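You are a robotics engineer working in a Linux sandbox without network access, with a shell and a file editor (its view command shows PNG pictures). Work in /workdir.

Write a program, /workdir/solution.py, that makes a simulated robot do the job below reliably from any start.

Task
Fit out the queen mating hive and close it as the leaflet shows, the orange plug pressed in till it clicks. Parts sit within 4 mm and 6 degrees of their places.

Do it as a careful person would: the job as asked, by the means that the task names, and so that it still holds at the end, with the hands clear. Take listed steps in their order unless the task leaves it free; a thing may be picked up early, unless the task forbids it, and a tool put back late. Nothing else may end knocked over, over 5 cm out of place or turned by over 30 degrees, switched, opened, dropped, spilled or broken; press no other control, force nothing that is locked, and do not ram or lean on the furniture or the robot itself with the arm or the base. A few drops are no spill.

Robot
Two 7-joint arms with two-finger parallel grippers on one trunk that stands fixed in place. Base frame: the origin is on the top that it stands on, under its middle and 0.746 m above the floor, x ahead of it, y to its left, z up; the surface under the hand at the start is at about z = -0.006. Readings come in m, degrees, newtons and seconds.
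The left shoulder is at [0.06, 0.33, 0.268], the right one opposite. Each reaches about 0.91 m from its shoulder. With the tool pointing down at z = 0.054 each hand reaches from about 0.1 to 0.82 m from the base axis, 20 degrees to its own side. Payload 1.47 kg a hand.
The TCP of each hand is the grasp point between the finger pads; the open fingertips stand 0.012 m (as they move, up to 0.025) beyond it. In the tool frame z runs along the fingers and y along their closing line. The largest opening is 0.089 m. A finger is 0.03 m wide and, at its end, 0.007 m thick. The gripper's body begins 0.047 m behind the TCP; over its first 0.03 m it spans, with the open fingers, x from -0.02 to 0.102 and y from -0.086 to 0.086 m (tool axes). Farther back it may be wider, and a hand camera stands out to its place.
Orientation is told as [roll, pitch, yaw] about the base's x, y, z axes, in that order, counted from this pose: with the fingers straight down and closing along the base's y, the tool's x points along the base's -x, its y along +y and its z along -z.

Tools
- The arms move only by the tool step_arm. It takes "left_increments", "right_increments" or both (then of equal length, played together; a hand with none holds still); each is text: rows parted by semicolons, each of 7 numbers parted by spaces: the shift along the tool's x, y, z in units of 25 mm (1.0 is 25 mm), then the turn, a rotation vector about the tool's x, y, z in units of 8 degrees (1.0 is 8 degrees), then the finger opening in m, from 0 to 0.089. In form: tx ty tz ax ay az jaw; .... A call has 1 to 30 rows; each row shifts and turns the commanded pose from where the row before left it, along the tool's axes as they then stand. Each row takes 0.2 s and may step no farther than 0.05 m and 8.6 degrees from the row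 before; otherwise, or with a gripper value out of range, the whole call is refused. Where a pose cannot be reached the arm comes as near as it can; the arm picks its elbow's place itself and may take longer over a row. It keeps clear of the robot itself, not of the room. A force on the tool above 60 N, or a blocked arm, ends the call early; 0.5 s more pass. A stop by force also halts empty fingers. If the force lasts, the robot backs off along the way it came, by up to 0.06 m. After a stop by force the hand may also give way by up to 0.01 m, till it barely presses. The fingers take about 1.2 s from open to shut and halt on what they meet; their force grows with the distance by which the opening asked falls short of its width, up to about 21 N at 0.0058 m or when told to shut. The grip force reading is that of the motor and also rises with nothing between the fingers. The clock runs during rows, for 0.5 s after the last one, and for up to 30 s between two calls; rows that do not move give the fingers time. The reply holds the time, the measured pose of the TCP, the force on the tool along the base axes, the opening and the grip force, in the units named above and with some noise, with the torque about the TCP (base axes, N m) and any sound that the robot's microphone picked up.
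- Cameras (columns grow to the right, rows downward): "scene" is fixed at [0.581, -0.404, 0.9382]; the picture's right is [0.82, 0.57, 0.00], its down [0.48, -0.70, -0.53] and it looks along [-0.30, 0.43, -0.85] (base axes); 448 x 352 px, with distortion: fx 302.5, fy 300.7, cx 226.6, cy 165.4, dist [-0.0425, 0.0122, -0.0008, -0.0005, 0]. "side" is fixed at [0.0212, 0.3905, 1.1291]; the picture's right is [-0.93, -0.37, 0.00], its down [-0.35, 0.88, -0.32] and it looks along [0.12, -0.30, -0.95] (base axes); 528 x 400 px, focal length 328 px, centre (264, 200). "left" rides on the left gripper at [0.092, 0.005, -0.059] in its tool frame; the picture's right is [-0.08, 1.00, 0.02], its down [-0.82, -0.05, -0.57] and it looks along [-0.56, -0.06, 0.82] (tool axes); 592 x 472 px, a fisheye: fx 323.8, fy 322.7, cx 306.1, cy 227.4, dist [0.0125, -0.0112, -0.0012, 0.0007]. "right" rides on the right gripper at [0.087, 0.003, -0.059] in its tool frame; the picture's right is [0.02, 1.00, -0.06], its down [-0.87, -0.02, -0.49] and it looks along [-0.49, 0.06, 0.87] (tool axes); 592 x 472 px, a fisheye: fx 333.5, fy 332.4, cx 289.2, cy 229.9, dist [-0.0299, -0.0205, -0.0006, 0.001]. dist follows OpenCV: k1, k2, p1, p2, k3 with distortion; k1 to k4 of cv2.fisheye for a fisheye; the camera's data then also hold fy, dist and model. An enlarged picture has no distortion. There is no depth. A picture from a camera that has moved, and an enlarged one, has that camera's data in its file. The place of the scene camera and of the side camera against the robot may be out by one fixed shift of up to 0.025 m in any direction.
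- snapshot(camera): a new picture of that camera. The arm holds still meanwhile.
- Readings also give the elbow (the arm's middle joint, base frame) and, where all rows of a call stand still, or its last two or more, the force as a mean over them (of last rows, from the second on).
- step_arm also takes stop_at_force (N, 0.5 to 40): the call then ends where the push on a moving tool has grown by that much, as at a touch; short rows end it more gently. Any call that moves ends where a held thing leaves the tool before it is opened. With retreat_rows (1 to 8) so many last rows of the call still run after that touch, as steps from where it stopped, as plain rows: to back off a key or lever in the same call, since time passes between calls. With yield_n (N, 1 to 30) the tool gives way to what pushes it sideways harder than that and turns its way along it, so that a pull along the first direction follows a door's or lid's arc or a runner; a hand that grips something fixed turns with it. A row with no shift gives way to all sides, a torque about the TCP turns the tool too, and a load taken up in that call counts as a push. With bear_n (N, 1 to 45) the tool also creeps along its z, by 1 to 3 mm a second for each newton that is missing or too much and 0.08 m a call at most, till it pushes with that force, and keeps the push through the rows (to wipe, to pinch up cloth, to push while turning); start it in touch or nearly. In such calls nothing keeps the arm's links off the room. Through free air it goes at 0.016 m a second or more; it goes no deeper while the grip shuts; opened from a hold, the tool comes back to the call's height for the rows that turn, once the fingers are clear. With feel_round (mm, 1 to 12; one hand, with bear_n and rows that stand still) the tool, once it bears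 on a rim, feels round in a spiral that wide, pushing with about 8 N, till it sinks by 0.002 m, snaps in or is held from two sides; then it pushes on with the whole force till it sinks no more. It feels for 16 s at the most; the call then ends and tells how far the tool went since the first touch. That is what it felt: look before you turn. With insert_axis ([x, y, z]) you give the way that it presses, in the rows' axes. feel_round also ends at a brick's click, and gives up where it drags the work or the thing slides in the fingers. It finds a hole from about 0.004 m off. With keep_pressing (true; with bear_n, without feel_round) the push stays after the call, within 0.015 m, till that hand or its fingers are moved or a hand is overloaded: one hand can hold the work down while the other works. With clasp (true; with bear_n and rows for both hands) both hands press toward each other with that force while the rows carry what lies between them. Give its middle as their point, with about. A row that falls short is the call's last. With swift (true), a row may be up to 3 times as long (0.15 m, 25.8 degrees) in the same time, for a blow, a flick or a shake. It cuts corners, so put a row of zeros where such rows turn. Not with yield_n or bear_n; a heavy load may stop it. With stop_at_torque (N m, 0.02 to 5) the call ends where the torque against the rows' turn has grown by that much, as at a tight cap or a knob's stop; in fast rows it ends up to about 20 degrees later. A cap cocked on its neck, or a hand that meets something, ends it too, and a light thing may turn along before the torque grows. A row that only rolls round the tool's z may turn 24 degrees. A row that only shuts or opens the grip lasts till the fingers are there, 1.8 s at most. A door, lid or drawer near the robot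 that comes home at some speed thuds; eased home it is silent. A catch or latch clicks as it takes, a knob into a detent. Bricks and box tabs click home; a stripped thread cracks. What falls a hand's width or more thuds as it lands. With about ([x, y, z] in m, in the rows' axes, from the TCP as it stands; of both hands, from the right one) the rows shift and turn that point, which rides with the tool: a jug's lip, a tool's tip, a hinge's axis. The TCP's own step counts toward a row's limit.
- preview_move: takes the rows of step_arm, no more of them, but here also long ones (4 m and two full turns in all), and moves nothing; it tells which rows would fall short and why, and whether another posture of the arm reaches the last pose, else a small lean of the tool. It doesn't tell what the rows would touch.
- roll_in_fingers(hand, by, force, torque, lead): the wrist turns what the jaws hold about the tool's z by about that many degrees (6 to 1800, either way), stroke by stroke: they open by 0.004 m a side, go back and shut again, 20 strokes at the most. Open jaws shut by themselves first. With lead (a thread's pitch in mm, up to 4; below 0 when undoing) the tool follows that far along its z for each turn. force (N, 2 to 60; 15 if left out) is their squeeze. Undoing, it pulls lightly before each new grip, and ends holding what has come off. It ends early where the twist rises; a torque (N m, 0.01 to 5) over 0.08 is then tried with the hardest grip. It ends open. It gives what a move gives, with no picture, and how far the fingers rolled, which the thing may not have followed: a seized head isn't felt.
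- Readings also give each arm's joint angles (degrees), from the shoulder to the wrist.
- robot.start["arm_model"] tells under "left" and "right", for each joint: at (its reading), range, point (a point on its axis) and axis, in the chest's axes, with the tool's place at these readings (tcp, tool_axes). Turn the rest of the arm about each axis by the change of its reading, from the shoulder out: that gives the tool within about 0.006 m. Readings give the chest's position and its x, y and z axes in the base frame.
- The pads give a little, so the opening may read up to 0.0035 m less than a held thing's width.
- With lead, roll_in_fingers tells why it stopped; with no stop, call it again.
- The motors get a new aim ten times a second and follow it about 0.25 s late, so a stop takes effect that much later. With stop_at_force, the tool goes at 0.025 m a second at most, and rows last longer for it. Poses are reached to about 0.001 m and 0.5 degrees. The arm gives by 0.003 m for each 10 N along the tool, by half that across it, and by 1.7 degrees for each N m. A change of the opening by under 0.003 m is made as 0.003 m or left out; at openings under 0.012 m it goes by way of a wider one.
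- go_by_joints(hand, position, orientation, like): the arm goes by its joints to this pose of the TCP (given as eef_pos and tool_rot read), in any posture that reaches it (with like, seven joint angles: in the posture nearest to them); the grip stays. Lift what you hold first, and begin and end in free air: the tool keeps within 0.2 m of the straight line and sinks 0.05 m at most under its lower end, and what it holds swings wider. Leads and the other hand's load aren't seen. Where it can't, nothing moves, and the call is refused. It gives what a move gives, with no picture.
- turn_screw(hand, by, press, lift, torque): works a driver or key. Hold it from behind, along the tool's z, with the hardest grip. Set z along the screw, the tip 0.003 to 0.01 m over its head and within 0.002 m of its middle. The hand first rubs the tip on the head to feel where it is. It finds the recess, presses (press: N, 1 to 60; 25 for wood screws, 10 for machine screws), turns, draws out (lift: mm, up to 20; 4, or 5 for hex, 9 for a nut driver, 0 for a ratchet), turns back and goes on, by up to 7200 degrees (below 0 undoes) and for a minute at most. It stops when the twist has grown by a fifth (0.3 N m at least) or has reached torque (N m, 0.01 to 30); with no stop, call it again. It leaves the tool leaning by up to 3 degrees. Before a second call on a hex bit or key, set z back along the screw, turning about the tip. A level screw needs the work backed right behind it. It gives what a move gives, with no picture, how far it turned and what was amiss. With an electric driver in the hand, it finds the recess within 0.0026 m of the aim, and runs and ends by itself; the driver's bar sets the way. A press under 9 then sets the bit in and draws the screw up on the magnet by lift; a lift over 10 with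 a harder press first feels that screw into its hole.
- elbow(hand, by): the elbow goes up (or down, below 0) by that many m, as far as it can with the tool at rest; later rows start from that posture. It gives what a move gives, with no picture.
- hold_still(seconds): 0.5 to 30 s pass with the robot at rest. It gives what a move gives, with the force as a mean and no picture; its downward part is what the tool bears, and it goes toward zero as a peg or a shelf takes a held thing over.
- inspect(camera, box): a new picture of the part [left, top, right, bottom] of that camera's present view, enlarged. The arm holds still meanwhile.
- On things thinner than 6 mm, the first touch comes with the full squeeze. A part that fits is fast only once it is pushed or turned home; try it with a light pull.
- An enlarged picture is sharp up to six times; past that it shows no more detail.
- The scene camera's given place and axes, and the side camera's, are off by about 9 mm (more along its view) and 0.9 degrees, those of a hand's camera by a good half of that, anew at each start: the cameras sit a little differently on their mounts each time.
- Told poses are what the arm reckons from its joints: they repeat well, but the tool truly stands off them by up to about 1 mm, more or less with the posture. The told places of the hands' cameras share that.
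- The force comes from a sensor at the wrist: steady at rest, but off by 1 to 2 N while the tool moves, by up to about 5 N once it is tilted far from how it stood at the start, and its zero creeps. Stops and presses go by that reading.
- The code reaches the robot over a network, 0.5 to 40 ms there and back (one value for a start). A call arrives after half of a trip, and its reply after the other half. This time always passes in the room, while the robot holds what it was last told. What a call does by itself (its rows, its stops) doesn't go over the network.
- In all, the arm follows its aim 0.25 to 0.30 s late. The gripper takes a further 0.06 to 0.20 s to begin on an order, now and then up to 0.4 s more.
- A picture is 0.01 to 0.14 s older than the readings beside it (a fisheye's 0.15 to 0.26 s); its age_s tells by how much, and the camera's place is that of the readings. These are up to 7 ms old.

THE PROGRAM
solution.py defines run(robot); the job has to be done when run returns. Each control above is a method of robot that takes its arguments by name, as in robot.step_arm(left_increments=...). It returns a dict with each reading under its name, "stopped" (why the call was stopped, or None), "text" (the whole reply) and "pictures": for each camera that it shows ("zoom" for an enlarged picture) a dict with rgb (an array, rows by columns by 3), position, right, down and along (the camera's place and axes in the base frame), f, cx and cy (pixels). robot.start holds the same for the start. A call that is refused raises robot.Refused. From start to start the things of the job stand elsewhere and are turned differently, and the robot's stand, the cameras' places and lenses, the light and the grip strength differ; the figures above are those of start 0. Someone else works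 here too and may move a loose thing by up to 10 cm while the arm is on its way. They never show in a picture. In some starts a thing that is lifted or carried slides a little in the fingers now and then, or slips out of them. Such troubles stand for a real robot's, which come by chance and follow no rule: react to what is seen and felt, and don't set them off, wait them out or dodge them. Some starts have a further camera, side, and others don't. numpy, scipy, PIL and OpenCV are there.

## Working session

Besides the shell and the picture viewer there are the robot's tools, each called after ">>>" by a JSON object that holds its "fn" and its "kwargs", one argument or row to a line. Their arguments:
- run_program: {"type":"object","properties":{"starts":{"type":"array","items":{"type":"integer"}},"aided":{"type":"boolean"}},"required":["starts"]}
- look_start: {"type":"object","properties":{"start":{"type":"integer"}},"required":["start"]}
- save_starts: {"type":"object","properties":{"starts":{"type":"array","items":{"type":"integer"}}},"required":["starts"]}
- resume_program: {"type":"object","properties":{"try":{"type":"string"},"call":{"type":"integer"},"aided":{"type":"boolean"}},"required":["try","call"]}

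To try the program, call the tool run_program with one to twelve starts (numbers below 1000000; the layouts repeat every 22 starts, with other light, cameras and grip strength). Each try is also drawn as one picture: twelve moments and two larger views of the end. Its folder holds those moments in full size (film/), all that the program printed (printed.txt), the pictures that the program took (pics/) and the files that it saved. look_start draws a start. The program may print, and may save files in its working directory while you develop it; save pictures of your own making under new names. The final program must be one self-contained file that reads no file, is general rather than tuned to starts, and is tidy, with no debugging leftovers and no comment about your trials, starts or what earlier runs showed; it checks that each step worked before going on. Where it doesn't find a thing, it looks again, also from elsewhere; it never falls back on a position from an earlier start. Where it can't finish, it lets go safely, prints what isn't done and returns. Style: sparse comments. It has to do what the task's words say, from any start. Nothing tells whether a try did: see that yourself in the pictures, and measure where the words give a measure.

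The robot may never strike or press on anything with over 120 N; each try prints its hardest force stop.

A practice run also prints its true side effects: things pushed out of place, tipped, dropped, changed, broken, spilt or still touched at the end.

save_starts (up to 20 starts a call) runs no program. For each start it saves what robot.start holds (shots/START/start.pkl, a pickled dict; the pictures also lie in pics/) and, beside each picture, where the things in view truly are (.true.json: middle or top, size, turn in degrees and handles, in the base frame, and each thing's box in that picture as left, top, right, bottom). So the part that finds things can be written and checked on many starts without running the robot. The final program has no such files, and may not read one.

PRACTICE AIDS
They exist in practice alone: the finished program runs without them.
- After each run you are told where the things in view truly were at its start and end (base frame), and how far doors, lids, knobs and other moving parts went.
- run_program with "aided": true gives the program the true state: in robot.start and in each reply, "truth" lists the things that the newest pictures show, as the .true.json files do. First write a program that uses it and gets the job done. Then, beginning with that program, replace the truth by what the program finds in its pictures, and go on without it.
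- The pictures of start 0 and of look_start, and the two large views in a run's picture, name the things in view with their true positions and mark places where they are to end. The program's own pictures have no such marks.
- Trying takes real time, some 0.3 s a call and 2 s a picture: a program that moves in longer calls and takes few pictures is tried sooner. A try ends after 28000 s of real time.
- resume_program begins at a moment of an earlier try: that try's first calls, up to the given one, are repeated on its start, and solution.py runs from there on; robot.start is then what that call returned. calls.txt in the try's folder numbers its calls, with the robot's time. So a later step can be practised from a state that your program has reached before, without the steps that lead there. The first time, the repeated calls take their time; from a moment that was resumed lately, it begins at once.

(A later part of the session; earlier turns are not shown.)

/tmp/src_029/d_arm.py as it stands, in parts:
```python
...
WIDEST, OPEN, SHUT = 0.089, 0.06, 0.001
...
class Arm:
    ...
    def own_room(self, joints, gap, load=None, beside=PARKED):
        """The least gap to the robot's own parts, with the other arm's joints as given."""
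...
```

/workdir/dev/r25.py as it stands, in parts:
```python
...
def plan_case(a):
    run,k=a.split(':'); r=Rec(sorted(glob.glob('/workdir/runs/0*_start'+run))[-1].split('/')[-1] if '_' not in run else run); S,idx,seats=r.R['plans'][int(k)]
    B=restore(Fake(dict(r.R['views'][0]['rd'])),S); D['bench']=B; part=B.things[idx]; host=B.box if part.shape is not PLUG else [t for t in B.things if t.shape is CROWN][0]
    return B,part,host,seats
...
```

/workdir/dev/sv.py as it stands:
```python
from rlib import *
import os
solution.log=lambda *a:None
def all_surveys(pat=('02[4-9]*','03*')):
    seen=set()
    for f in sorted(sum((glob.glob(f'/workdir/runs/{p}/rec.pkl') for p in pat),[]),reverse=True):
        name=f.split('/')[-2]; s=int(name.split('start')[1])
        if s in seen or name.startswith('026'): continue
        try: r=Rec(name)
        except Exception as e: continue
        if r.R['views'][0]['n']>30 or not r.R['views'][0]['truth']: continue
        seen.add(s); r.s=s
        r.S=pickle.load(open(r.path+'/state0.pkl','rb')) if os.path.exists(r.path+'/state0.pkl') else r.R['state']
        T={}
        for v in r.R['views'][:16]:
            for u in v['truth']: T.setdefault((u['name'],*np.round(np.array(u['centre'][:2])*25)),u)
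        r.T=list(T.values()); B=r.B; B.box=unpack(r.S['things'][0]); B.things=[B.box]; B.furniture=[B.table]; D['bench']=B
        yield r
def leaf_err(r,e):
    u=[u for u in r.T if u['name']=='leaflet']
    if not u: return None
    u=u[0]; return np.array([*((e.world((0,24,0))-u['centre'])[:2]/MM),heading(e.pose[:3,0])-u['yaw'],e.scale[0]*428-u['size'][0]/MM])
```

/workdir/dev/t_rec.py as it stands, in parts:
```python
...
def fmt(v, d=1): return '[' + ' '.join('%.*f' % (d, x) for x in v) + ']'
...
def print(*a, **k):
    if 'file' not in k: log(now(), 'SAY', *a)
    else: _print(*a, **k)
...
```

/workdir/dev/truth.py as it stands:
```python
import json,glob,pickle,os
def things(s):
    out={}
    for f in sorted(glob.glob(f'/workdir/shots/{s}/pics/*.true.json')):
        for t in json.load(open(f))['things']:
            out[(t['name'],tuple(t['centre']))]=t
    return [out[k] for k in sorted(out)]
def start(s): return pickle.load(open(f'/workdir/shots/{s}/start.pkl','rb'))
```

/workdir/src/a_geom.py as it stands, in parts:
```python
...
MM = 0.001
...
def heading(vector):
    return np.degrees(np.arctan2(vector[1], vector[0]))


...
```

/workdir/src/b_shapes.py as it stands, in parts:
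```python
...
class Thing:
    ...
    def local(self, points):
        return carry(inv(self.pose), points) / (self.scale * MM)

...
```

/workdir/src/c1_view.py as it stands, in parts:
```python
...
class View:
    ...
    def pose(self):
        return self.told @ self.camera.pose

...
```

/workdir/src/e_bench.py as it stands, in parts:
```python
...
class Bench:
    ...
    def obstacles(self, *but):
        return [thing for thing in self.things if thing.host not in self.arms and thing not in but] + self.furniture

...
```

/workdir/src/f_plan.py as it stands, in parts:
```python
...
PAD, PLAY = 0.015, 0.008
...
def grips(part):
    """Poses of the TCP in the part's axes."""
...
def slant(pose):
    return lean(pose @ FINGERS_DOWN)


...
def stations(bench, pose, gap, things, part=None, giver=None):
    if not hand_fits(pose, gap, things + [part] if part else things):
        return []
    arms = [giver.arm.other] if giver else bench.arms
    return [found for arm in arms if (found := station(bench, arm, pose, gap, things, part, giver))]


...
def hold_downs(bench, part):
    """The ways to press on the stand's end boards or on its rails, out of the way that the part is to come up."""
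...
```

```bash
cd /workdir && cat dev/t_common.py dev/t_rec.py dev/res.py dev/e.sh dev/m2.sh dev/rlib.py dev/sub.py
```

```text
import pickle, time
np.set_printoptions(suppress=True, linewidth=200, precision=2)
_out = [None]
def log(*a):
    if _out[0] is None: _out[0] = open('out.txt', 'w')
    print(*a, file=_out[0], flush=True)
SHAPES = {'blue hive box': BOX, 'comb frame': FRAME, 'cork float': FLOAT, 'crown board': CROWN, 'hive roof': ROOF, 'narrow feeder lid': LID,
          'orange queen cell plug': PLUG, 'plug block': BLOCK, 'white syrup feeder': FEEDER, 'wire queen excluder': EXCLUDER}
def true_thing(t):
    size = np.array(t['size']) / MM
    pose = shift(*t['centre'][:2], t['foot_top_z'][0]) @ turn(z=t['yaw'])
    if t['name'] == 'frame stand': return Thing(t['name'], STAND, pose, size / [274, 154, 100])
    if t['name'] not in SHAPES:
        y = np.linspace(-size[1] / 2, size[1] / 2, 7)
        return Thing(t['name'], Shape([(-size[0] / 2, size[0] / 2, y[i], y[i + 1], 0, size[2] * (i + 1) / 6, WHITE) for i in range(6)]), pose)
    shape = SHAPES[t['name']]; nominal = shape.high.max(0) - shape.low.min(0); s = size.max() / nominal.max()
    if shape is BOX: pose = pose @ shift(y=0.015 * s)
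    return Thing(t['name'], shape, pose, s)
import traceback, base64, zlib
NAMES = {'box': 'blue hive box', 'frame': 'comb frame', 'float': 'cork float', 'crown board': 'crown board', 'roof': 'hive roof', 'lid': 'narrow feeder lid', 'stand': 'frame stand',
         'plug': 'orange queen cell plug', 'plug block': 'plug block', 'feeder': 'white syrup feeder', 'excluder': 'wire queen excluder'}
SHAPE_NAME = {v: k for k, v in list(globals().items()) if isinstance(v, Shape)}
D = dict(truth=[], views=[], fits=[], n=0, bench=None, calls=None)
LIMIT = 6500; RESUME = None; STOP_AFTER = 99; SKIP = ()
def pack(t): return (t.name, SHAPE_NAME.get(t.shape), t.pose.copy(), t.scale.copy())
def unpack(p): return Thing(p[0], globals()[p[1]], p[2], p[3])
def fmt(v, d=1): return '[' + ' '.join('%.*f' % (d, x) for x in v) + ']'
def truth_of(t, T=None):
    c = t.world((t.shape.low.min(0) + t.shape.high.max(0)) / 2); T = [u for u in (D['truth'] if T is None else T) if u['name'] == NAMES.get(t.name)]
    return (min(T, key=lambda u: norm(c - u['centre'])) if T else None), c
def err(t, T=None):
    u, c = truth_of(t, T)
    if u is None: return '-'
    return '%s y%.1f t%.0f/%d' % (fmt((c - u['centre']) / MM), (heading(t.pose[:3, 0]) - u['yaw'] + 45) % 90 - 45, lean(t.pose), u['tilt'])
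def now(): return '%4.0f #%d' % (D['bench'].arms[0].readings['clock'], D['n'])
_call = Arm.call
def call(self, control, **k):
    if time.time() - D.setdefault('t0', time.time()) > LIMIT or self.readings['clock'] - D.setdefault('c0', self.readings['clock']) > LIMIT: log(now(), 'TIME UP'); raise KeyboardInterrupt
    D['n'] += 1
    if D['calls'] is None: D['calls'] = open('moves.txt', 'w')
    try: r = _call(self, control, **k)
    except Failed as f:
        print(now(), self.side[0], control, 'FAILED', f, file=D['calls'], flush=True); log(now(), 'CALL FAILED', str(f)[:200], *(isinstance(f, Lost) and [self.readings['stopped'], fmt(self.pose[:3, 3] / MM), self.gap] or []))
        if control == 'go_by_joints' and isinstance(f, NoWay):
            m = inv(self.pose) @ self.links(np.array(k['like']))[3]; D['n'] += 1
            log('   from', fmt(self.joints, 0), 'to', fmt(k['like'], 0), self.robot.preview_move(**{self.side + '_increments': ' '.join('%.5f' % v for v in (*m[:3, 3] / .025, *rotvec(m) / 8, self.jaw))})['text'][35:130])
        raise
    if 'truth' in r and control in ('snapshot', 'inspect'): D['truth'] = r['truth']
    extra = [l for l in r['text'].split('\n') if not l.startswith(('left', 'right', 'clock', 'chest'))]
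    print(now(), self.side[0], control, fmt(self.pose[:3, 3] / MM), fmt(self.force), 'gap %.1f' % (self.gap / MM), 'Tz %.2f' % r.get(self.side + '_wrist_torque', [0, 0, 0])[2], 'miss ' + fmt((self.pose - D['target'])[:3, 3] / MM) + '%.1f' % norm(rotvec(inv(self.pose) @ D['target'])) if control == 'step_arm' else '', ' | '.join(extra)[:300], file=D['calls'], flush=True)
    return r
Arm.call = call
def rows(self, target, step, _rows=Arm.rows):
    D['target'] = target; return _rows(self, target, step)
Arm.rows = rows
_look = Arm.look
def look(self, target, radius):
    v = _look(self, target, radius); v.id = len(D['views'])
    D['views'].append(dict(n=D['n'], side=self.side, lens={k: x for k, x in v.lens.items() if k != 'rgb'}, truth=D['truth'], png=cv2.imencode('.jpg', v.lens['rgb'], [1, 97, 7, 0x111111])[1],
                           rd={k: x for k, x in self.readings.items() if k not in ('pictures', 'truth', 'text', 'arm_model')}))
    return v
Arm.look = look
def track(self, thing, views, spread, frame=None, least=SEEN, _track=Bench.track):
    before = thing.put(thing.pose); D['fits'].append((pack(thing), [v.id for v in views], spread, [pack(o) for o in self.others(thing)], frame, thing.host in self.arms))
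    ok = _track(self, thing, views, spread, frame, least); f = np.eye(4) if frame is None else frame
    log(now(), '  track', len(D['fits']) - 1, thing.name, 'held' * (thing.host in self.arms), '%.2f' % D['last'].score, 'd', fmt((D['last'].middle - before.middle) @ f[:3, :3] / MM), fmt(rotvec(D['last'].pose @ inv(before.pose)) @ f[:3, :3]), 'err', err(D['last']), '' if ok else 'NOT SEEN')
    return ok
Bench.track = track
_fit = fit
def fit(*a, **k):
    D['last'] = _fit(*a, **k)
    if D.get('rum') is not None and a[2] is ANYHOW: D['rum'].append(D['last'])
    return D['last']
def rummage(self, thing, spot, host, seat, _r=Bench.rummage):
    n = len(D['views']); t0 = time.process_time(); D.setdefault('rums', []).append((state(self), self.things.index(thing), spot))
    s = _r(self, thing, spot, host, seat)
    log(now(), 'RUMMAGE', thing.name, s.score > LIKELY, 'views %d-%d' % (n, len(D['views']) - 1), 'top %.2f %s' % (s.score, err(s)), 'at', fmt(s.middle / MM, 0), '%.0fs' % (time.process_time() - t0))
    return s
Bench.rummage = rummage
_plan = plan_move
def plan_move(bench, part, host, seats):
    D.setdefault('plans', []).append((state(bench), bench.things.index(part), seats))
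    m = _plan(bench, part, host, seats)
    if not m: log(now(), 'PLAN', len(D['plans']) - 1, 'NONE'); return m
    g = m.start.giver; log(now(), 'PLAN', len(D['plans']) - 1, part.name, 'HANDOVER w%.0f s%.0f' % (g.grip.width / MM, slant(part.pose @ g.grip.pose)) if g else '', m.arm.side, 'to', m.host.name, 'slant %.0f/%.0f drop %.0f cost %.1f' % (slant(part.pose @ m.grip.pose), slant(m.seat @ m.grip.pose), m.drop / MM, m.cost), 'pull %.1f' % m.start.pull if m.start.pull else '', 'at %s slant %.0f' % (fmt(bench.stand.local(m.start.helper.pose[:3, 3]), 0), slant(m.start.helper.pose)) if m.start.helper else ''); return m
_print = print
def print(*a, **k):
    if 'file' not in k: log(now(), 'SAY', *a)
    else: _print(*a, **k)
def state(b):
    return dict(homes=[t.home for t in b.things], things=[pack(t) for t in b.things], hosts=[b.things.index(t.host) if t.host in b.things else None for t in b.things], furniture=[pack(t) for t in b.furniture], n=D['n'],
                cams=[(a.camera.lens, a.camera.size, a.camera.mount, a.camera.pose) for a in b.arms], model=b.arms[0].robot.start['arm_model'], ground=b.ground)
def restore(robot, S):
    robot.start.update(arm_model=S['model'], pictures={h: dict(c[0], rgb=np.zeros((472, 592, 3), np.uint8)) for h, c in zip(('left', 'right'), S['cams'])})
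    b = _Bench(robot); b.things = [unpack(p) for p in S['things']]; b.furniture = [unpack(p) for p in S['furniture']]; D['n'] = S['n']
    for t, h in zip(b.things, S['hosts']): t.host = None if h is None else b.things[h]
    for a, c in zip(b.arms, S['cams']): a.camera.lens, a.camera.size, a.camera.mount, a.camera.pose = c
    if b.things: b.table, b.box, b.stand = b.furniture[0], b.things[0], ([t for t in b.things if t.shape is STAND] + [None])[0]
    b.survey = lambda: None; b.ground = S.get('ground')
    if b.ground is None and b.things: b.ground = cv2.convexHull(np.vstack([a.shoulder for a in b.arms] + [t.outline() for t in b.things])[:, :2].astype(np.float32))
    return b
_Bench = Bench
def Bench(robot):
    D['bench'] = restore(robot, pickle.loads(zlib.decompress(base64.b64decode(RESUME)))) if RESUME else _Bench(robot); return D['bench']
_fit_part = fit_part
def fit_part(bench, step):
    k = ALL_STEPS.index(step); pickle.dump(state(bench), open('state%d.pkl' % k, 'wb')); log(now(), 'STEP', k, step.name)
    if k == 0:
        T = [u for v in D['views'] for u in v['truth']]; log('scale %.4f level %.1f' % (bench.box.scale[0], bench.level / MM))
        for t in bench.things: log('   found', t.name, '%.2f' % t.score, err(t, T))
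    if k >= STOP_AFTER: raise KeyboardInterrupt
    return _fit_part(bench, step)
ALL_STEPS = list(STEPS)
_run = run
def run(robot):
    STEPS[:] = [s for i, s in enumerate(ALL_STEPS) if i not in SKIP]
    try: _run(robot)
    except KeyboardInterrupt: pass
    except Exception: log(traceback.format_exc()); _print('CRASH')
    log(now(), 'END')
    pickle.dump(dict(views=D['views'], fits=D['fits'], rums=D.get('rums'), plans=D.get('plans'), state=state(D['bench'])), open('rec.pkl', 'wb'))
import sys,pickle,zlib,base64,subprocess
# res.py run step [stop_after] [tails...]: builds a solution that resumes before this step
run,k=sys.argv[1],int(sys.argv[2]); raw=open(f'/workdir/runs/{run}/state{k}.pkl','rb').read()
open('/workdir/dev/t_res.py','w').write('RESUME = %r\nSKIP = range(%d)\nSTOP_AFTER = %s\n'%(base64.b64encode(zlib.compress(raw)),k,sys.argv[3]))
subprocess.run(['/workdir/build.sh','t_common','t_rec','t_res',*sys.argv[4:]])
n=pickle.loads(raw)['n']; t=[l for l in open(f'/workdir/runs/{run}/out.txt') if f'STEP {k} ' in l][0]
print(t.strip()); print(*open(f'/workdir/runs/{run}/calls.txt').read().split('\n')[n-2:n+1],sep=' | ')
#!/bin/bash
# e.sh run from to [drop pattern] [width]
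grep -v "${4:-found\|STEP\|CALL FAILED\|   from}" /workdir/runs/$1/out.txt | awk -v a=$2 -v b=$3 '{n=substr($2,2)+0} n>=a && n<=b' | sed 's/track //; s/^ *[0-9]* //; s/  */ /g; s/-0\.0/0/g; s/\b0\./\./g; s/ at \[\([^]]*\)\] \[[^]]*\] y[^ ]* t[^ ]*/ at \1/' | cut -c1-${5:-130}
#!/bin/bash
awk -v a=$2 -v b=$3 '{n=substr($2,2)+0} n>=a && n<=b' /workdir/runs/$1/moves.txt | sed 's/step_arm/s/; s/hold_still/h/; s/go_by_joints/J/; s/miss.*\][0-9.]*//; s/stopped in row.*/STOP/; s/ gap//; s/ Tz//; s/[0-9.]* times;.*//; s/  */ /g; s/\(\[[-0-9]*\)\.[0-9] \([-0-9]*\)\.[0-9] /\1 \2 /' | cut -c1-${4:-90}
from vlib import *
import solution,glob,builtins
print=builtins.print
class Rec:
    def __init__(s,name):
        s.path=glob.glob(f'/workdir/runs/{name}')[0]; R=pickle.load(open(s.path+'/rec.pkl','rb')); s.R=R; s.fits=R['fits']; s.cache={}
        s.B=restore(Fake(dict(R['views'][0]['rd'])),R['state'])
    def view(s,i):
        if i not in s.cache:
            if len(s.cache)>25: s.cache.clear()
            d=s.R['views'][i]; s.B.arms[0].readings.update(d['rd']); a=s.B.arms[d['side']=='right']
            v=View(a.camera,dict(d['lens'],rgb=cv2.imdecode(d['png'],1)),np.vstack([b for a in s.B.arms for b in a.balls(a.joints,a.gap)])); v.truth=d['truth']; v.tool=a.pose; v.id=i; s.cache[i]=v
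        return s.cache[i]
    def case(s,k):
        t,ids,spread,others,frame,held=s.fits[k]
        return unpack(t),[s.view(i) for i in ids],spread,[unpack(o) for o in others],frame
def sheet(ims,cols,size,f='a.jpg'):
    ims=[cv2.resize(im,(size,size*im.shape[0]//im.shape[1]),interpolation=cv2.INTER_AREA) for im in ims]; h=max(i.shape[0] for i in ims)
    ims=[np.pad(i,((0,h-i.shape[0]),(0,0),(0,0))) for i in ims]; ims+=[0*ims[0]]*(-len(ims)%cols)
    cv2.imwrite('/workdir/view/'+f,np.vstack([np.hstack(ims[i:i+cols]) for i in range(0,len(ims),cols)])[...,::-1])
def surveys(pat='*'):
    for f in sorted(glob.glob(f'/workdir/runs/{pat}/state0.pkl')):
        try: r=Rec(f.split('/')[-2])
        except Exception: continue
        r.S=pickle.load(open(f,'rb')); r.name=f.split('/')[-2]; r.ids=[i for i,d in enumerate(r.R['views']) if d['n']<=r.S['n']]
        T={}
        for i in r.ids:
            for u in r.R['views'][i]['truth']: T[(u['name'],*np.round(u['centre'],2))]=u
        r.T=list(T.values()); r.things=[unpack(p) for p in r.S['things']]
        yield r
def sub(f,a,b):
    f='/workdir/'+f; s=open(f).read(); assert s.count(a)==1,(f,a,s.count(a)); open(f,'w').write(s.replace(a,b))
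def between(f,a,b,new):
    f='/workdir/'+f; s=open(f).read(); assert s.count(a)==1,(f,a,s.count(a)); i=s.index(a); j=s.index(b,i+1) if b else len(s); open(f,'w').write(s[:i]+new+s[j:])
```

```bash
cd /workdir && cat dev/o_plan.py dev/o_pull.py dev/vlib.py dev/r25.py; cat dev/plotlay.py | head -40
```

```text
from vlib import *
import solution,builtins
from truth import things,start
def bench_of(s):
    T=things(s); B=Bench(Fake(start(s))); B.things=[true_thing(t) for t in T if 'leaf' not in t['name']]
    B.box=[t for t in B.things if t.shape is BOX][0]; B.stand=[t for t in B.things if t.shape is STAND][0]
    B.table=Thing('table',TABLE,shift(z=B.box.pose[2,3])); B.furniture=[B.table]+[true_thing(t) for t in T if 'leaf' in t['name']]
    for t in B.things:
        if t.shape is not STAND: t.scale[:]=SC[s%22]
        if t.shape in(FRAME,EXCLUDER): t.host=B.stand
        elif t.shape is PLUG: t.pose=shift(*t.pose[:2,3],B.level+.011*t.scale[0])@turn(z=s*97)@turn(y=90)@shift(z=-.0225)
        else: t.pose[2,3]=B.level
    B.ground=cv2.convexHull(np.vstack([a.shoulder for a in B.arms]+[t.outline() for t in B.things])[:,:2].astype(np.float32))
    return B
if __name__=='__main__':
  for s in [int(a) for a in sys.argv[1:]] or range(22):
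    B=bench_of(s); out=[]; t0=time.time()
    for a in B.arms: B.furniture.append(Thing("arm's foot", FOOT, shift(*a.shoulder[:2], B.level)))
    for step in ALL_STEPS:
        part=[t for t in B.things if NAMES[step.name]==t.name and t.host is not B.box][0]; host=[t for t in B.things if NAMES[step.host]==t.name][0]
        seats=[shift(*np.array(step.place)*B.box.scale*MM)@turn(z=a) for a in range(0,360,step.symmetry)]
        m=solution._plan(B,part,host,seats)
        if not m or m.cost>1.5 or m.host is B.table or m.start.giver: out.append('%s %s%d/%d/%.1f'%(step.name[:3],m.arm.side[0]+'*'*(m.host is B.table)+'H'*bool(m.start.giver),slant(m.seat@m.grip.pose),round(m.drop/MM),m.cost) if m else '-'+step.name+'-')
        part.pose=host.pose@seats[0]; part.host=B.box
    builtins.print(s,', '.join(out),'%.0fs'%(time.time()-t0))
from o_plan import *
for s in [int(a) for a in sys.argv[1:]] or (0,1,3,5,6,8,11,12,13,14,16,18,21):
    B=bench_of(s); t0=time.time()
    for st in ALL_STEPS[:4]:
        part=[t for t in B.things if t.name==NAMES[st.name] and t.host is not B.box][0]; seats=[shift(*np.array(st.place)*B.box.scale*MM)@turn(z=a) for a in (0,180)]
        if st.name!='excluder': part.pose=B.box.pose@seats[0]; part.host=B.box
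    part.pinched=True; m=solution._plan(B,part,B.box,seats); h=m.start.helper
    builtins.print(s,m.arm.side,'slant %.0f y %.0f drop %.0f cost %.1f pull %.1f'%(slant(m.start.pose),m.grip.spot[1,3]/MM,m.drop/MM,m.cost,m.start.pull),h and (fmt(B.stand.local(h.pose[:3,3]),0),round(slant(h.pose)),'%.1f'%h.cost),'%.0fs'%(time.time()-t0))
import sys,pickle,time
sys.path[:0]=['/workdir','/workdir/dev']
from solution import *
from mont import mont
from builtins import print
np.set_printoptions(suppress=True,linewidth=200,precision=2)
class Fake:
    def __init__(s,st): s.start=st
def load(path,cal=None):
    d,T,st=pickle.load(open(path,'rb')); rd=dict(st); rb=Fake(st)
    A={h:Arm(rb,h,rd) for h in('left','right')}; A['left'].other=A['right'];A['right'].other=A['left']; V=[]
    for h in cal or (): A[h].camera.pose=cal[h]
    for tag,side,p,r in d:
        rd.update(r); v=View(A[side].camera,p,np.vstack([b for a in A.values() for b in a.balls(a.joints,a.gap)])); v.tag=tag; v.side=side; V.append(v)
    return V,T,A
def draw(v,things,k=2,mask=True,crop=None):
    im=v.lens['rgb'].copy()
    if mask: m=v.sight<8; im[m]=im[m]*0.7+np.array([0,0,70])
    im=cv2.resize(im,None,fx=k,fy=k,interpolation=cv2.INTER_CUBIC)
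    for i,t in enumerate(things):
        p,_=t.edges(v.eye,[o for o in things if o is not t]); u=v.pixels(p); u=u[v.shows(p,u)]
        for q in u: cv2.circle(im,(int(round((q[0]+.5)*k-.5)),int(round((q[1]+.5)*k-.5))),1 if crop is not None else 2,[(255,0,255),(0,255,0),(0,0,255),(0,255,255)][i%4],-1)
    if crop is not None:
        u=v.pixels(crop.outline())*k; c=(u.min(0)+u.max(0))/2; w=int((u.max(0)-u.min(0)).max()*1.3)+20; im=cv2.getRectSubPix(im,(min(w,1400),)*2,(float(c[0]),float(c[1])))
    return im
LOGS={24:'/workdir/runs/014_start24/log.pkl',**{s:f'/workdir/runs/015_start{s}/log.pkl' for s in (22,25,27,30,31,34,36,37,41)}}
SC=np.array([1.0206,1.0551,0.9505,1.0853,0.9686,1.0369,1.0728,0.9429,1.0493,0.957,0.9522,1.0112,1.0135,1.0853,1.0499,0.9649,1.0653,1.0627,1.0389,1.0811,0.9895,1.0389])/1.0038
def edge_stats(pairs,sym=(0,1),reach=1.5,minn=150):
    import collections
    G=collections.defaultdict(list)
    for t,v,others in pairs:
        e=v.edges_near(t,others,reach*MM)
        if e is None: continue
        p,n,size,off,st=e; m=st*np.exp(-.5*(off/(reach*MM))**2); k=m.argmax(1); r=np.arange(len(k)); off=off[r,k]/MM; m=m[r,k]
        L=t.local(p); n=n@t.pose[:3,:3]; cr=t.shape.creases
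        from scipy.spatial import cKDTree
        d,j=cKDTree(cr[:,:3]).query(L)
        for i in np.where(d<1e-3)[0]:
            a=np.abs(cr[j[i],3:]); 
            if a.max()<.9999: continue
            a=a.argmax(); q=L[i].copy(); nn=n[i].copy()
            for b in sym:
                if q[b]<0: q[b]*=-1; nn[b]*=-1
            G[(a,*np.round(np.delete(q,a),1).tolist())].append((*np.delete(nn,a),off[i],m[i]))
    for k in sorted(G):
        g=np.array(G[k])
        if len(g)<minn: continue
        x=np.zeros(2)
        for it in range(8):
            w=g[:,3]/(1+((g[:,2]-g[:,:2]@x)/.4)**2); x=np.linalg.solve((g[:,:2].T*w)@g[:,:2]+np.eye(2)*w.sum()*.01,(g[:,:2].T*w)@g[:,2])
        print('xyz'[k[0]],k[1:],'n',len(g),'d',x,'str %.2f'%g[:,3].mean(),'res %.2f'%(1.5*np.median(np.abs(g[:,2]-g[:,:2]@x))))
def loadcal(s):
    C=pickle.load(open('/workdir/dev/cal.pkl','rb')); V,T,A=load(LOGS[s],C[s][2])
    for h in A: A[h].camera.pose=C[s][2][h]
    return V,T,A,Thing('box',BOX,*C[s][:2])
from rlib import *
import collections
solution.log=lambda *a:None
def plan_case(a):
    run,k=a.split(':'); r=Rec(sorted(glob.glob('/workdir/runs/0*_start'+run))[-1].split('/')[-1] if '_' not in run else run); S,idx,seats=r.R['plans'][int(k)]
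    B=restore(Fake(dict(r.R['views'][0]['rd'])),S); D['bench']=B; part=B.things[idx]; host=B.box if part.shape is not PLUG else [t for t in B.things if t.shape is CROWN][0]
    return B,part,host,seats
if __name__=='__main__':
  for a in sys.argv[1:]:
    B,part,host,seats=plan_case(a); things=B.obstacles(part); G=[g for g in grips(part) if slant(part.pose@g.pose)<70]; why=collections.Counter(); t0=time.process_time()
    for g in G:
        p=part.pose@g.pose; bad=[t.name for t in [part]+things if not hand_fits(p,g.width+PLAY,[t])]
        why[bad[0] if bad else 'w%d/%d/%d'%(round(g.width/MM),slant(p),slant(g.pose)) if stations(B,p,g.width+PLAY,things,part) else 'arm']+=1
    try: m=solution._plan(B,part,host,seats); d='%s%s w%d c%.1f'%(m.arm.side[0],'*%d'%lean(m.seat) if m.host is B.table else 'H' if m.start.giver else '',(m.start.giver or m).grip.width/MM,m.cost)
    except AttributeError: d='NONE '+str([(round(slant(p.pose)),fmt(w/MM,0)) for p,w in itertools.islice(drags(B,part),1)])
    print(a,part.name,fmt(part.middle/MM,0),'axis',fmt(part.pose[:3,2]),d,'%.0fs'%(time.process_time()-t0),dict(why.most_common(9)))
from truth import *
import cv2,numpy as np
tiles=[]
col={'blue':(255,120,0),'comb':(0,140,200),'cork':(0,90,140),'crow':(0,200,200),'fram':(100,100,100),'hive':(60,160,60),'leaf':(0,0,0),'narr':(200,0,200),'oran':(0,0,255),'plug':(140,140,0),'whit':(180,100,100),'wire':(0,0,0)}
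for s in range(22):
    im=np.full((330,560,3),255,np.uint8)
    f=lambda x,y:(int(280-y*330),int(300-x*330))
    for sg in(1,-1): cv2.circle(im,f(0.06,0.33*sg),20,(0,0,0),1)
    for t in things(s):
        c=np.array(t['centre'][:2]);a=np.radians(t['yaw']);R=np.array([[np.cos(a),-np.sin(a)],[np.sin(a),np.cos(a)]])
        P=[f(*(c+R@(np.array(t['size'][:2])*np.array(q)/2))) for q in[(1,1),(1,-1),(-1,-1),(-1,1)]]
        cv2.polylines(im,[np.array(P)],True,col[t['name'][:4]],2 if t['name'][:4] in('oran','blue') else 1)
        if t['name'][:4]=='blue': cv2.line(im,f(*c),f(*(c+R@[0.1,0])),col['blue'],1)
    d=start(s)
    cv2.putText(im,str(s)+(' side' if 'side' in d['pictures'] else ''),(5,20),0,0.6,(0,0,0),1)
    cv2.rectangle(im,(0,0),(559,329),(0,0,0),1)
    tiles.append(im)
tiles+= [tiles[0]*0]*2
for k in range(2):
    cv2.imwrite(f'../view/lay{k}.png',np.vstack([np.hstack(tiles[k*12+i*3:k*12+i*3+3]) for i in range(4)]))
```

```bash
cd /workdir && for s in 160 162; do grep -n "PLAN\|SAY" runs/030_start$s/out.txt | head -8 | cut -c1-140; done
```

```text
34: 322 #182 PLAN 0 feeder  right to box slant 0/0 drop 0 cost 0.0  
44: 369 #209 PLAN 1 float  right to feeder slant 15/15 drop 0 cost 0.4  
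57: 422 #240 PLAN 2 float  right to feeder slant 15/15 drop 0 cost 0.5  
69: 472 #269 PLAN 3 float  left to feeder slant 1/0 drop 0 cost 0.0  
72: 496 #283 SAY float: the float is not between the fingers
78: 528 #306 PLAN 4 excluder  right to box slant 15/15 drop 9 cost 1.6  
81: 577 #319 SAY excluder: the excluder is pinched in the stand
82: 584 #324 PLAN 5 excluder  right to box slant 15/15 drop 9 cost 11.6 pull 2.7 
18: 165 #88 PLAN 0 feeder  right to box slant 15/15 drop 0 cost 0.4  
28: 213 #114 PLAN 1 float  right to feeder slant 0/0 drop 0 cost 0.3  
41: 262 #141 PLAN 2 float  right to feeder slant 15/15 drop 0 cost 0.3  
54: 315 #173 PLAN 3 excluder  right to box slant 0/0 drop 5 cost 1.4  
57: 336 #186 SAY excluder: the excluder is pinched in the stand
58: 344 #191 PLAN 4 excluder  right to box slant 1/0 drop 5 cost 11.4 pull 2.7 
68:4193 #678 SAY excluder: the box is not where it was
69:4225 #700 PLAN 5 excluder  right to box slant 1/1 drop 6 cost 1.6  
```

```bash
cd /workdir && cat /tmp/bash_jobs.1000/b58b88605a99/stdout | tail -40 | cut -c1-200; cat dev/r36.py; ls -la /tmp/*.txt
```

```text
170 | L16 | plug block rank [1] 0.30/0.31
165 | L11 | plug block rank [0] 0.27/0.21
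160 | L6 | plug block rank [0] 0.31/0.30
136 | L4 | plug block rank [1] 0.31/0.62
114 | L4 | plug block rank [1] 0.34/0.36
68 | L2 | plug block rank [1] 0.41/0.42
172 | L18 | float rank [] 0.00/0.12
168 | L14 | plug block rank [1] 0.39/0.49
120 | L10 | plug block rank [1] 0.30/0.30
89 | L1 | plug block rank [2] 0.31/0.34
74 | L8 | plug block rank [0] 0.40/0.36
67 | L1 | plug block rank [0] 0.32/0.27
62 | L18 | float rank [] 0.00/0.12
51 | L7 | plug block rank [1] 0.29/0.32
from sv import *
part,mode=int(sys.argv[1]),sys.argv[2]
for n,r in enumerate(all_surveys()):
    if n%2!=part or sys.argv[3:] and str(r.s) not in sys.argv[3:]: continue
    B=r.B; V=[r.view(i) for i in range(8)]; coarse,fine=Plan(V,*TABLE_AREA,0.004),Plan(V,*TABLE_AREA,0.002); B.add_easel(coarse); out=[]
    for name,shape in (('roof',ROOF),('stand',STAND),("crown board", CROWN), ("lid", LID), ("feeder", FEEDER), ("float", FLOAT),("float", FLOAT), ("plug", PLUG),('plug block',BLOCK)):
        if name=='float' and B.things[-1].name!='float' and mode!='old':
            if mode=='more': V=V+[r.view(i) for i in range(8,16)]
            fine=Plan([v.without(B.rivals(B.table)) for v in V],*TABLE_AREA,0.002)
        F=B.candidates(coarse if shape in(ROOF,STAND) else fine,Thing(name,shape,shift(z=B.level),B.box.scale))
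        def ok(t):
            u,c=truth_of(t,r.T); return u is not None and norm(c-u['centre'])<0.009
        good=[i for i,t in enumerate(F) if ok(t)]; bad=[t.score for t in F if not ok(t)]+[0]
        if not good or good[0]>0 or F[good[0]].score<bad[0]+0.06: out.append('%s rank %s %.2f/%.2f'%(name,good[:1],F[good[0]].score if good else 0,bad[0]))
        if good: B.things.append(F[good[0]])
    print(r.s,'L%d'%(r.s%22),*out,sep=' | ',flush=True)
-rw-r--r-- 1 agent agent 416 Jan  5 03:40 /tmp/a0.txt
-rw-r--r-- 1 agent agent 459 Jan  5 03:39 /tmp/a1.txt
```

View /workdir/view/lay0.png

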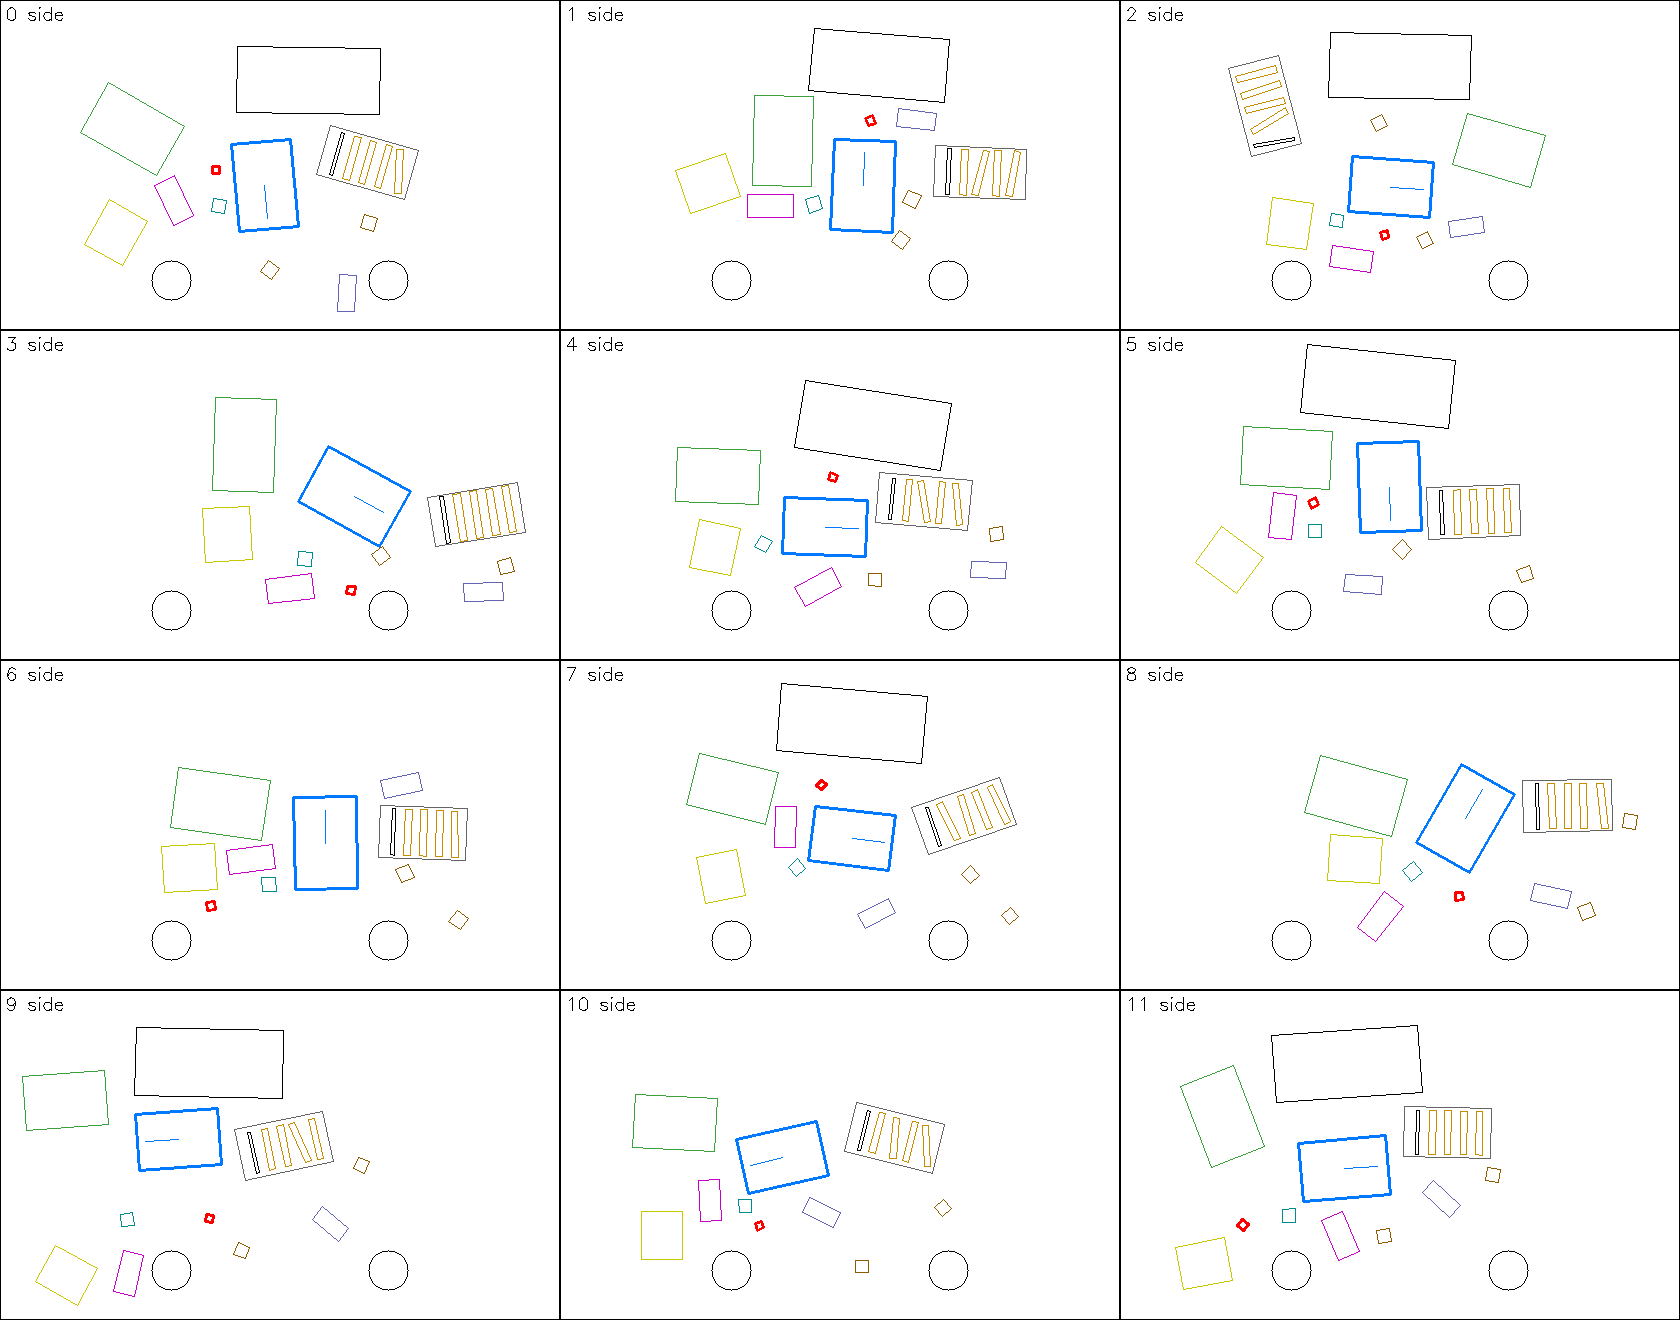

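```bash
cd /workdir/dev && cat > r37.py <<'E'
from r25 import *
for a in sys.argv[1:]:
    B,part,host,seats=plan_case(a); part.pinched=True; things=B.obstacles(part)
    print(a,'stand',fmt(B.stand.middle/MM,0),'yaw %.0f'%heading(B.stand.pose[:3,0]),'part at',fmt(B.stand.local(part.middle),0))
    downs=hold_downs(B,part)
    S=[(g,s) for g in grips(part) for s in stations(B,part.pose@g.pose,g.width+PLAY,things,part) if slant(g.pose)<20 and g.cost<1.1]
    for spot,ways in downs:
        ways=[w for w in ways if w.arm.side=='left']
        if ways:
            best=max(((min(s.arm.own_room(j,gap,beside=w.joints) for j in (s.joints,s.hover)),round(slant(w.pose)),w.cost,g.spot[1,3]/MM,slant(g.pose)) for w in ways for g,s in S if s.arm is not w.arm for gap in [OPEN]),default=None)
            best2=max(((min(s.arm.own_room(j,gap,beside=w.joints) for j in (s.joints,s.hover)),round(slant(w.pose)),w.cost,g.spot[1,3]/MM,slant(g.pose)) for w in ways for g,s in S if s.arm is not w.arm for gap in [.02]),default=None)
            print('  ',fmt(spot,0),len(ways),np.round(best,3),np.round(best2,3))
E
python3 r37.py 160:5 162:4; python3 o_pull.py 0 1 5 6 8 11 12 13 18 21
```

```text
160:5 stand [384 -435 42] yaw 88 part at [96 -0 64]
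162:4 stand [466 -509 48] yaw -89 part at [-94 -1 63]
   [-131 -45] 1 [ 0.01 55.    3.38 31.38 15.  ] [ 0.02 55.    3.38 31.38 15.  ]
   [-131 0] 1 [ -0.    55.     3.63 -31.38  15.  ] [  0.01  55.     3.63 -31.38  15.  ]
   [-131 45] 1 [  0.01  55.     3.12 -31.38  15.  ] [  0.02  55.     3.12 -31.38  15.  ]
0 right slant 15 y -31 drop 5 cost 1.9 pull 12.0 ('[26 -65 131]', 20, '0.6') 8s
1 left slant 15 y -32 drop 6 cost 3.6 pull 12.0 ('[30 -68 127]', 55, '2.0') 9s
5 left slant 15 y 0 drop 9 cost 1.9 pull 10.6 ('[75 62 125]', 0, '0.0') 11s
6 left slant 30 y 32 drop 5 cost 5.0 pull 7.7 ('[75 -65 130]', 20, '0.8') 8s
8 right slant 15 y 0 drop 9 cost 11.6 pull 2.7 None 8s
11 left slant 15 y 30 drop 5 cost 1.8 pull 12.0 ('[28 65 129]', 20, '0.5') 12s
12 left slant 0 y -30 drop 6 cost 1.9 pull 10.6 ('[75 -62 126]', 0, '0.0') 9s
13 left slant 0 y 32 drop 6 cost 2.2 pull 12.0 ('[60 68 130]', 40, '1.7') 9s
18 right slant 15 y 31 drop 6 cost 2.6 pull 11.7 ('[-138 -49 128]', 55, '2.0') 8s
21 right slant 15 y 0 drop 9 cost 2.4 pull 10.1 ('[22 -67 130]', 40, '1.1') 8s
```

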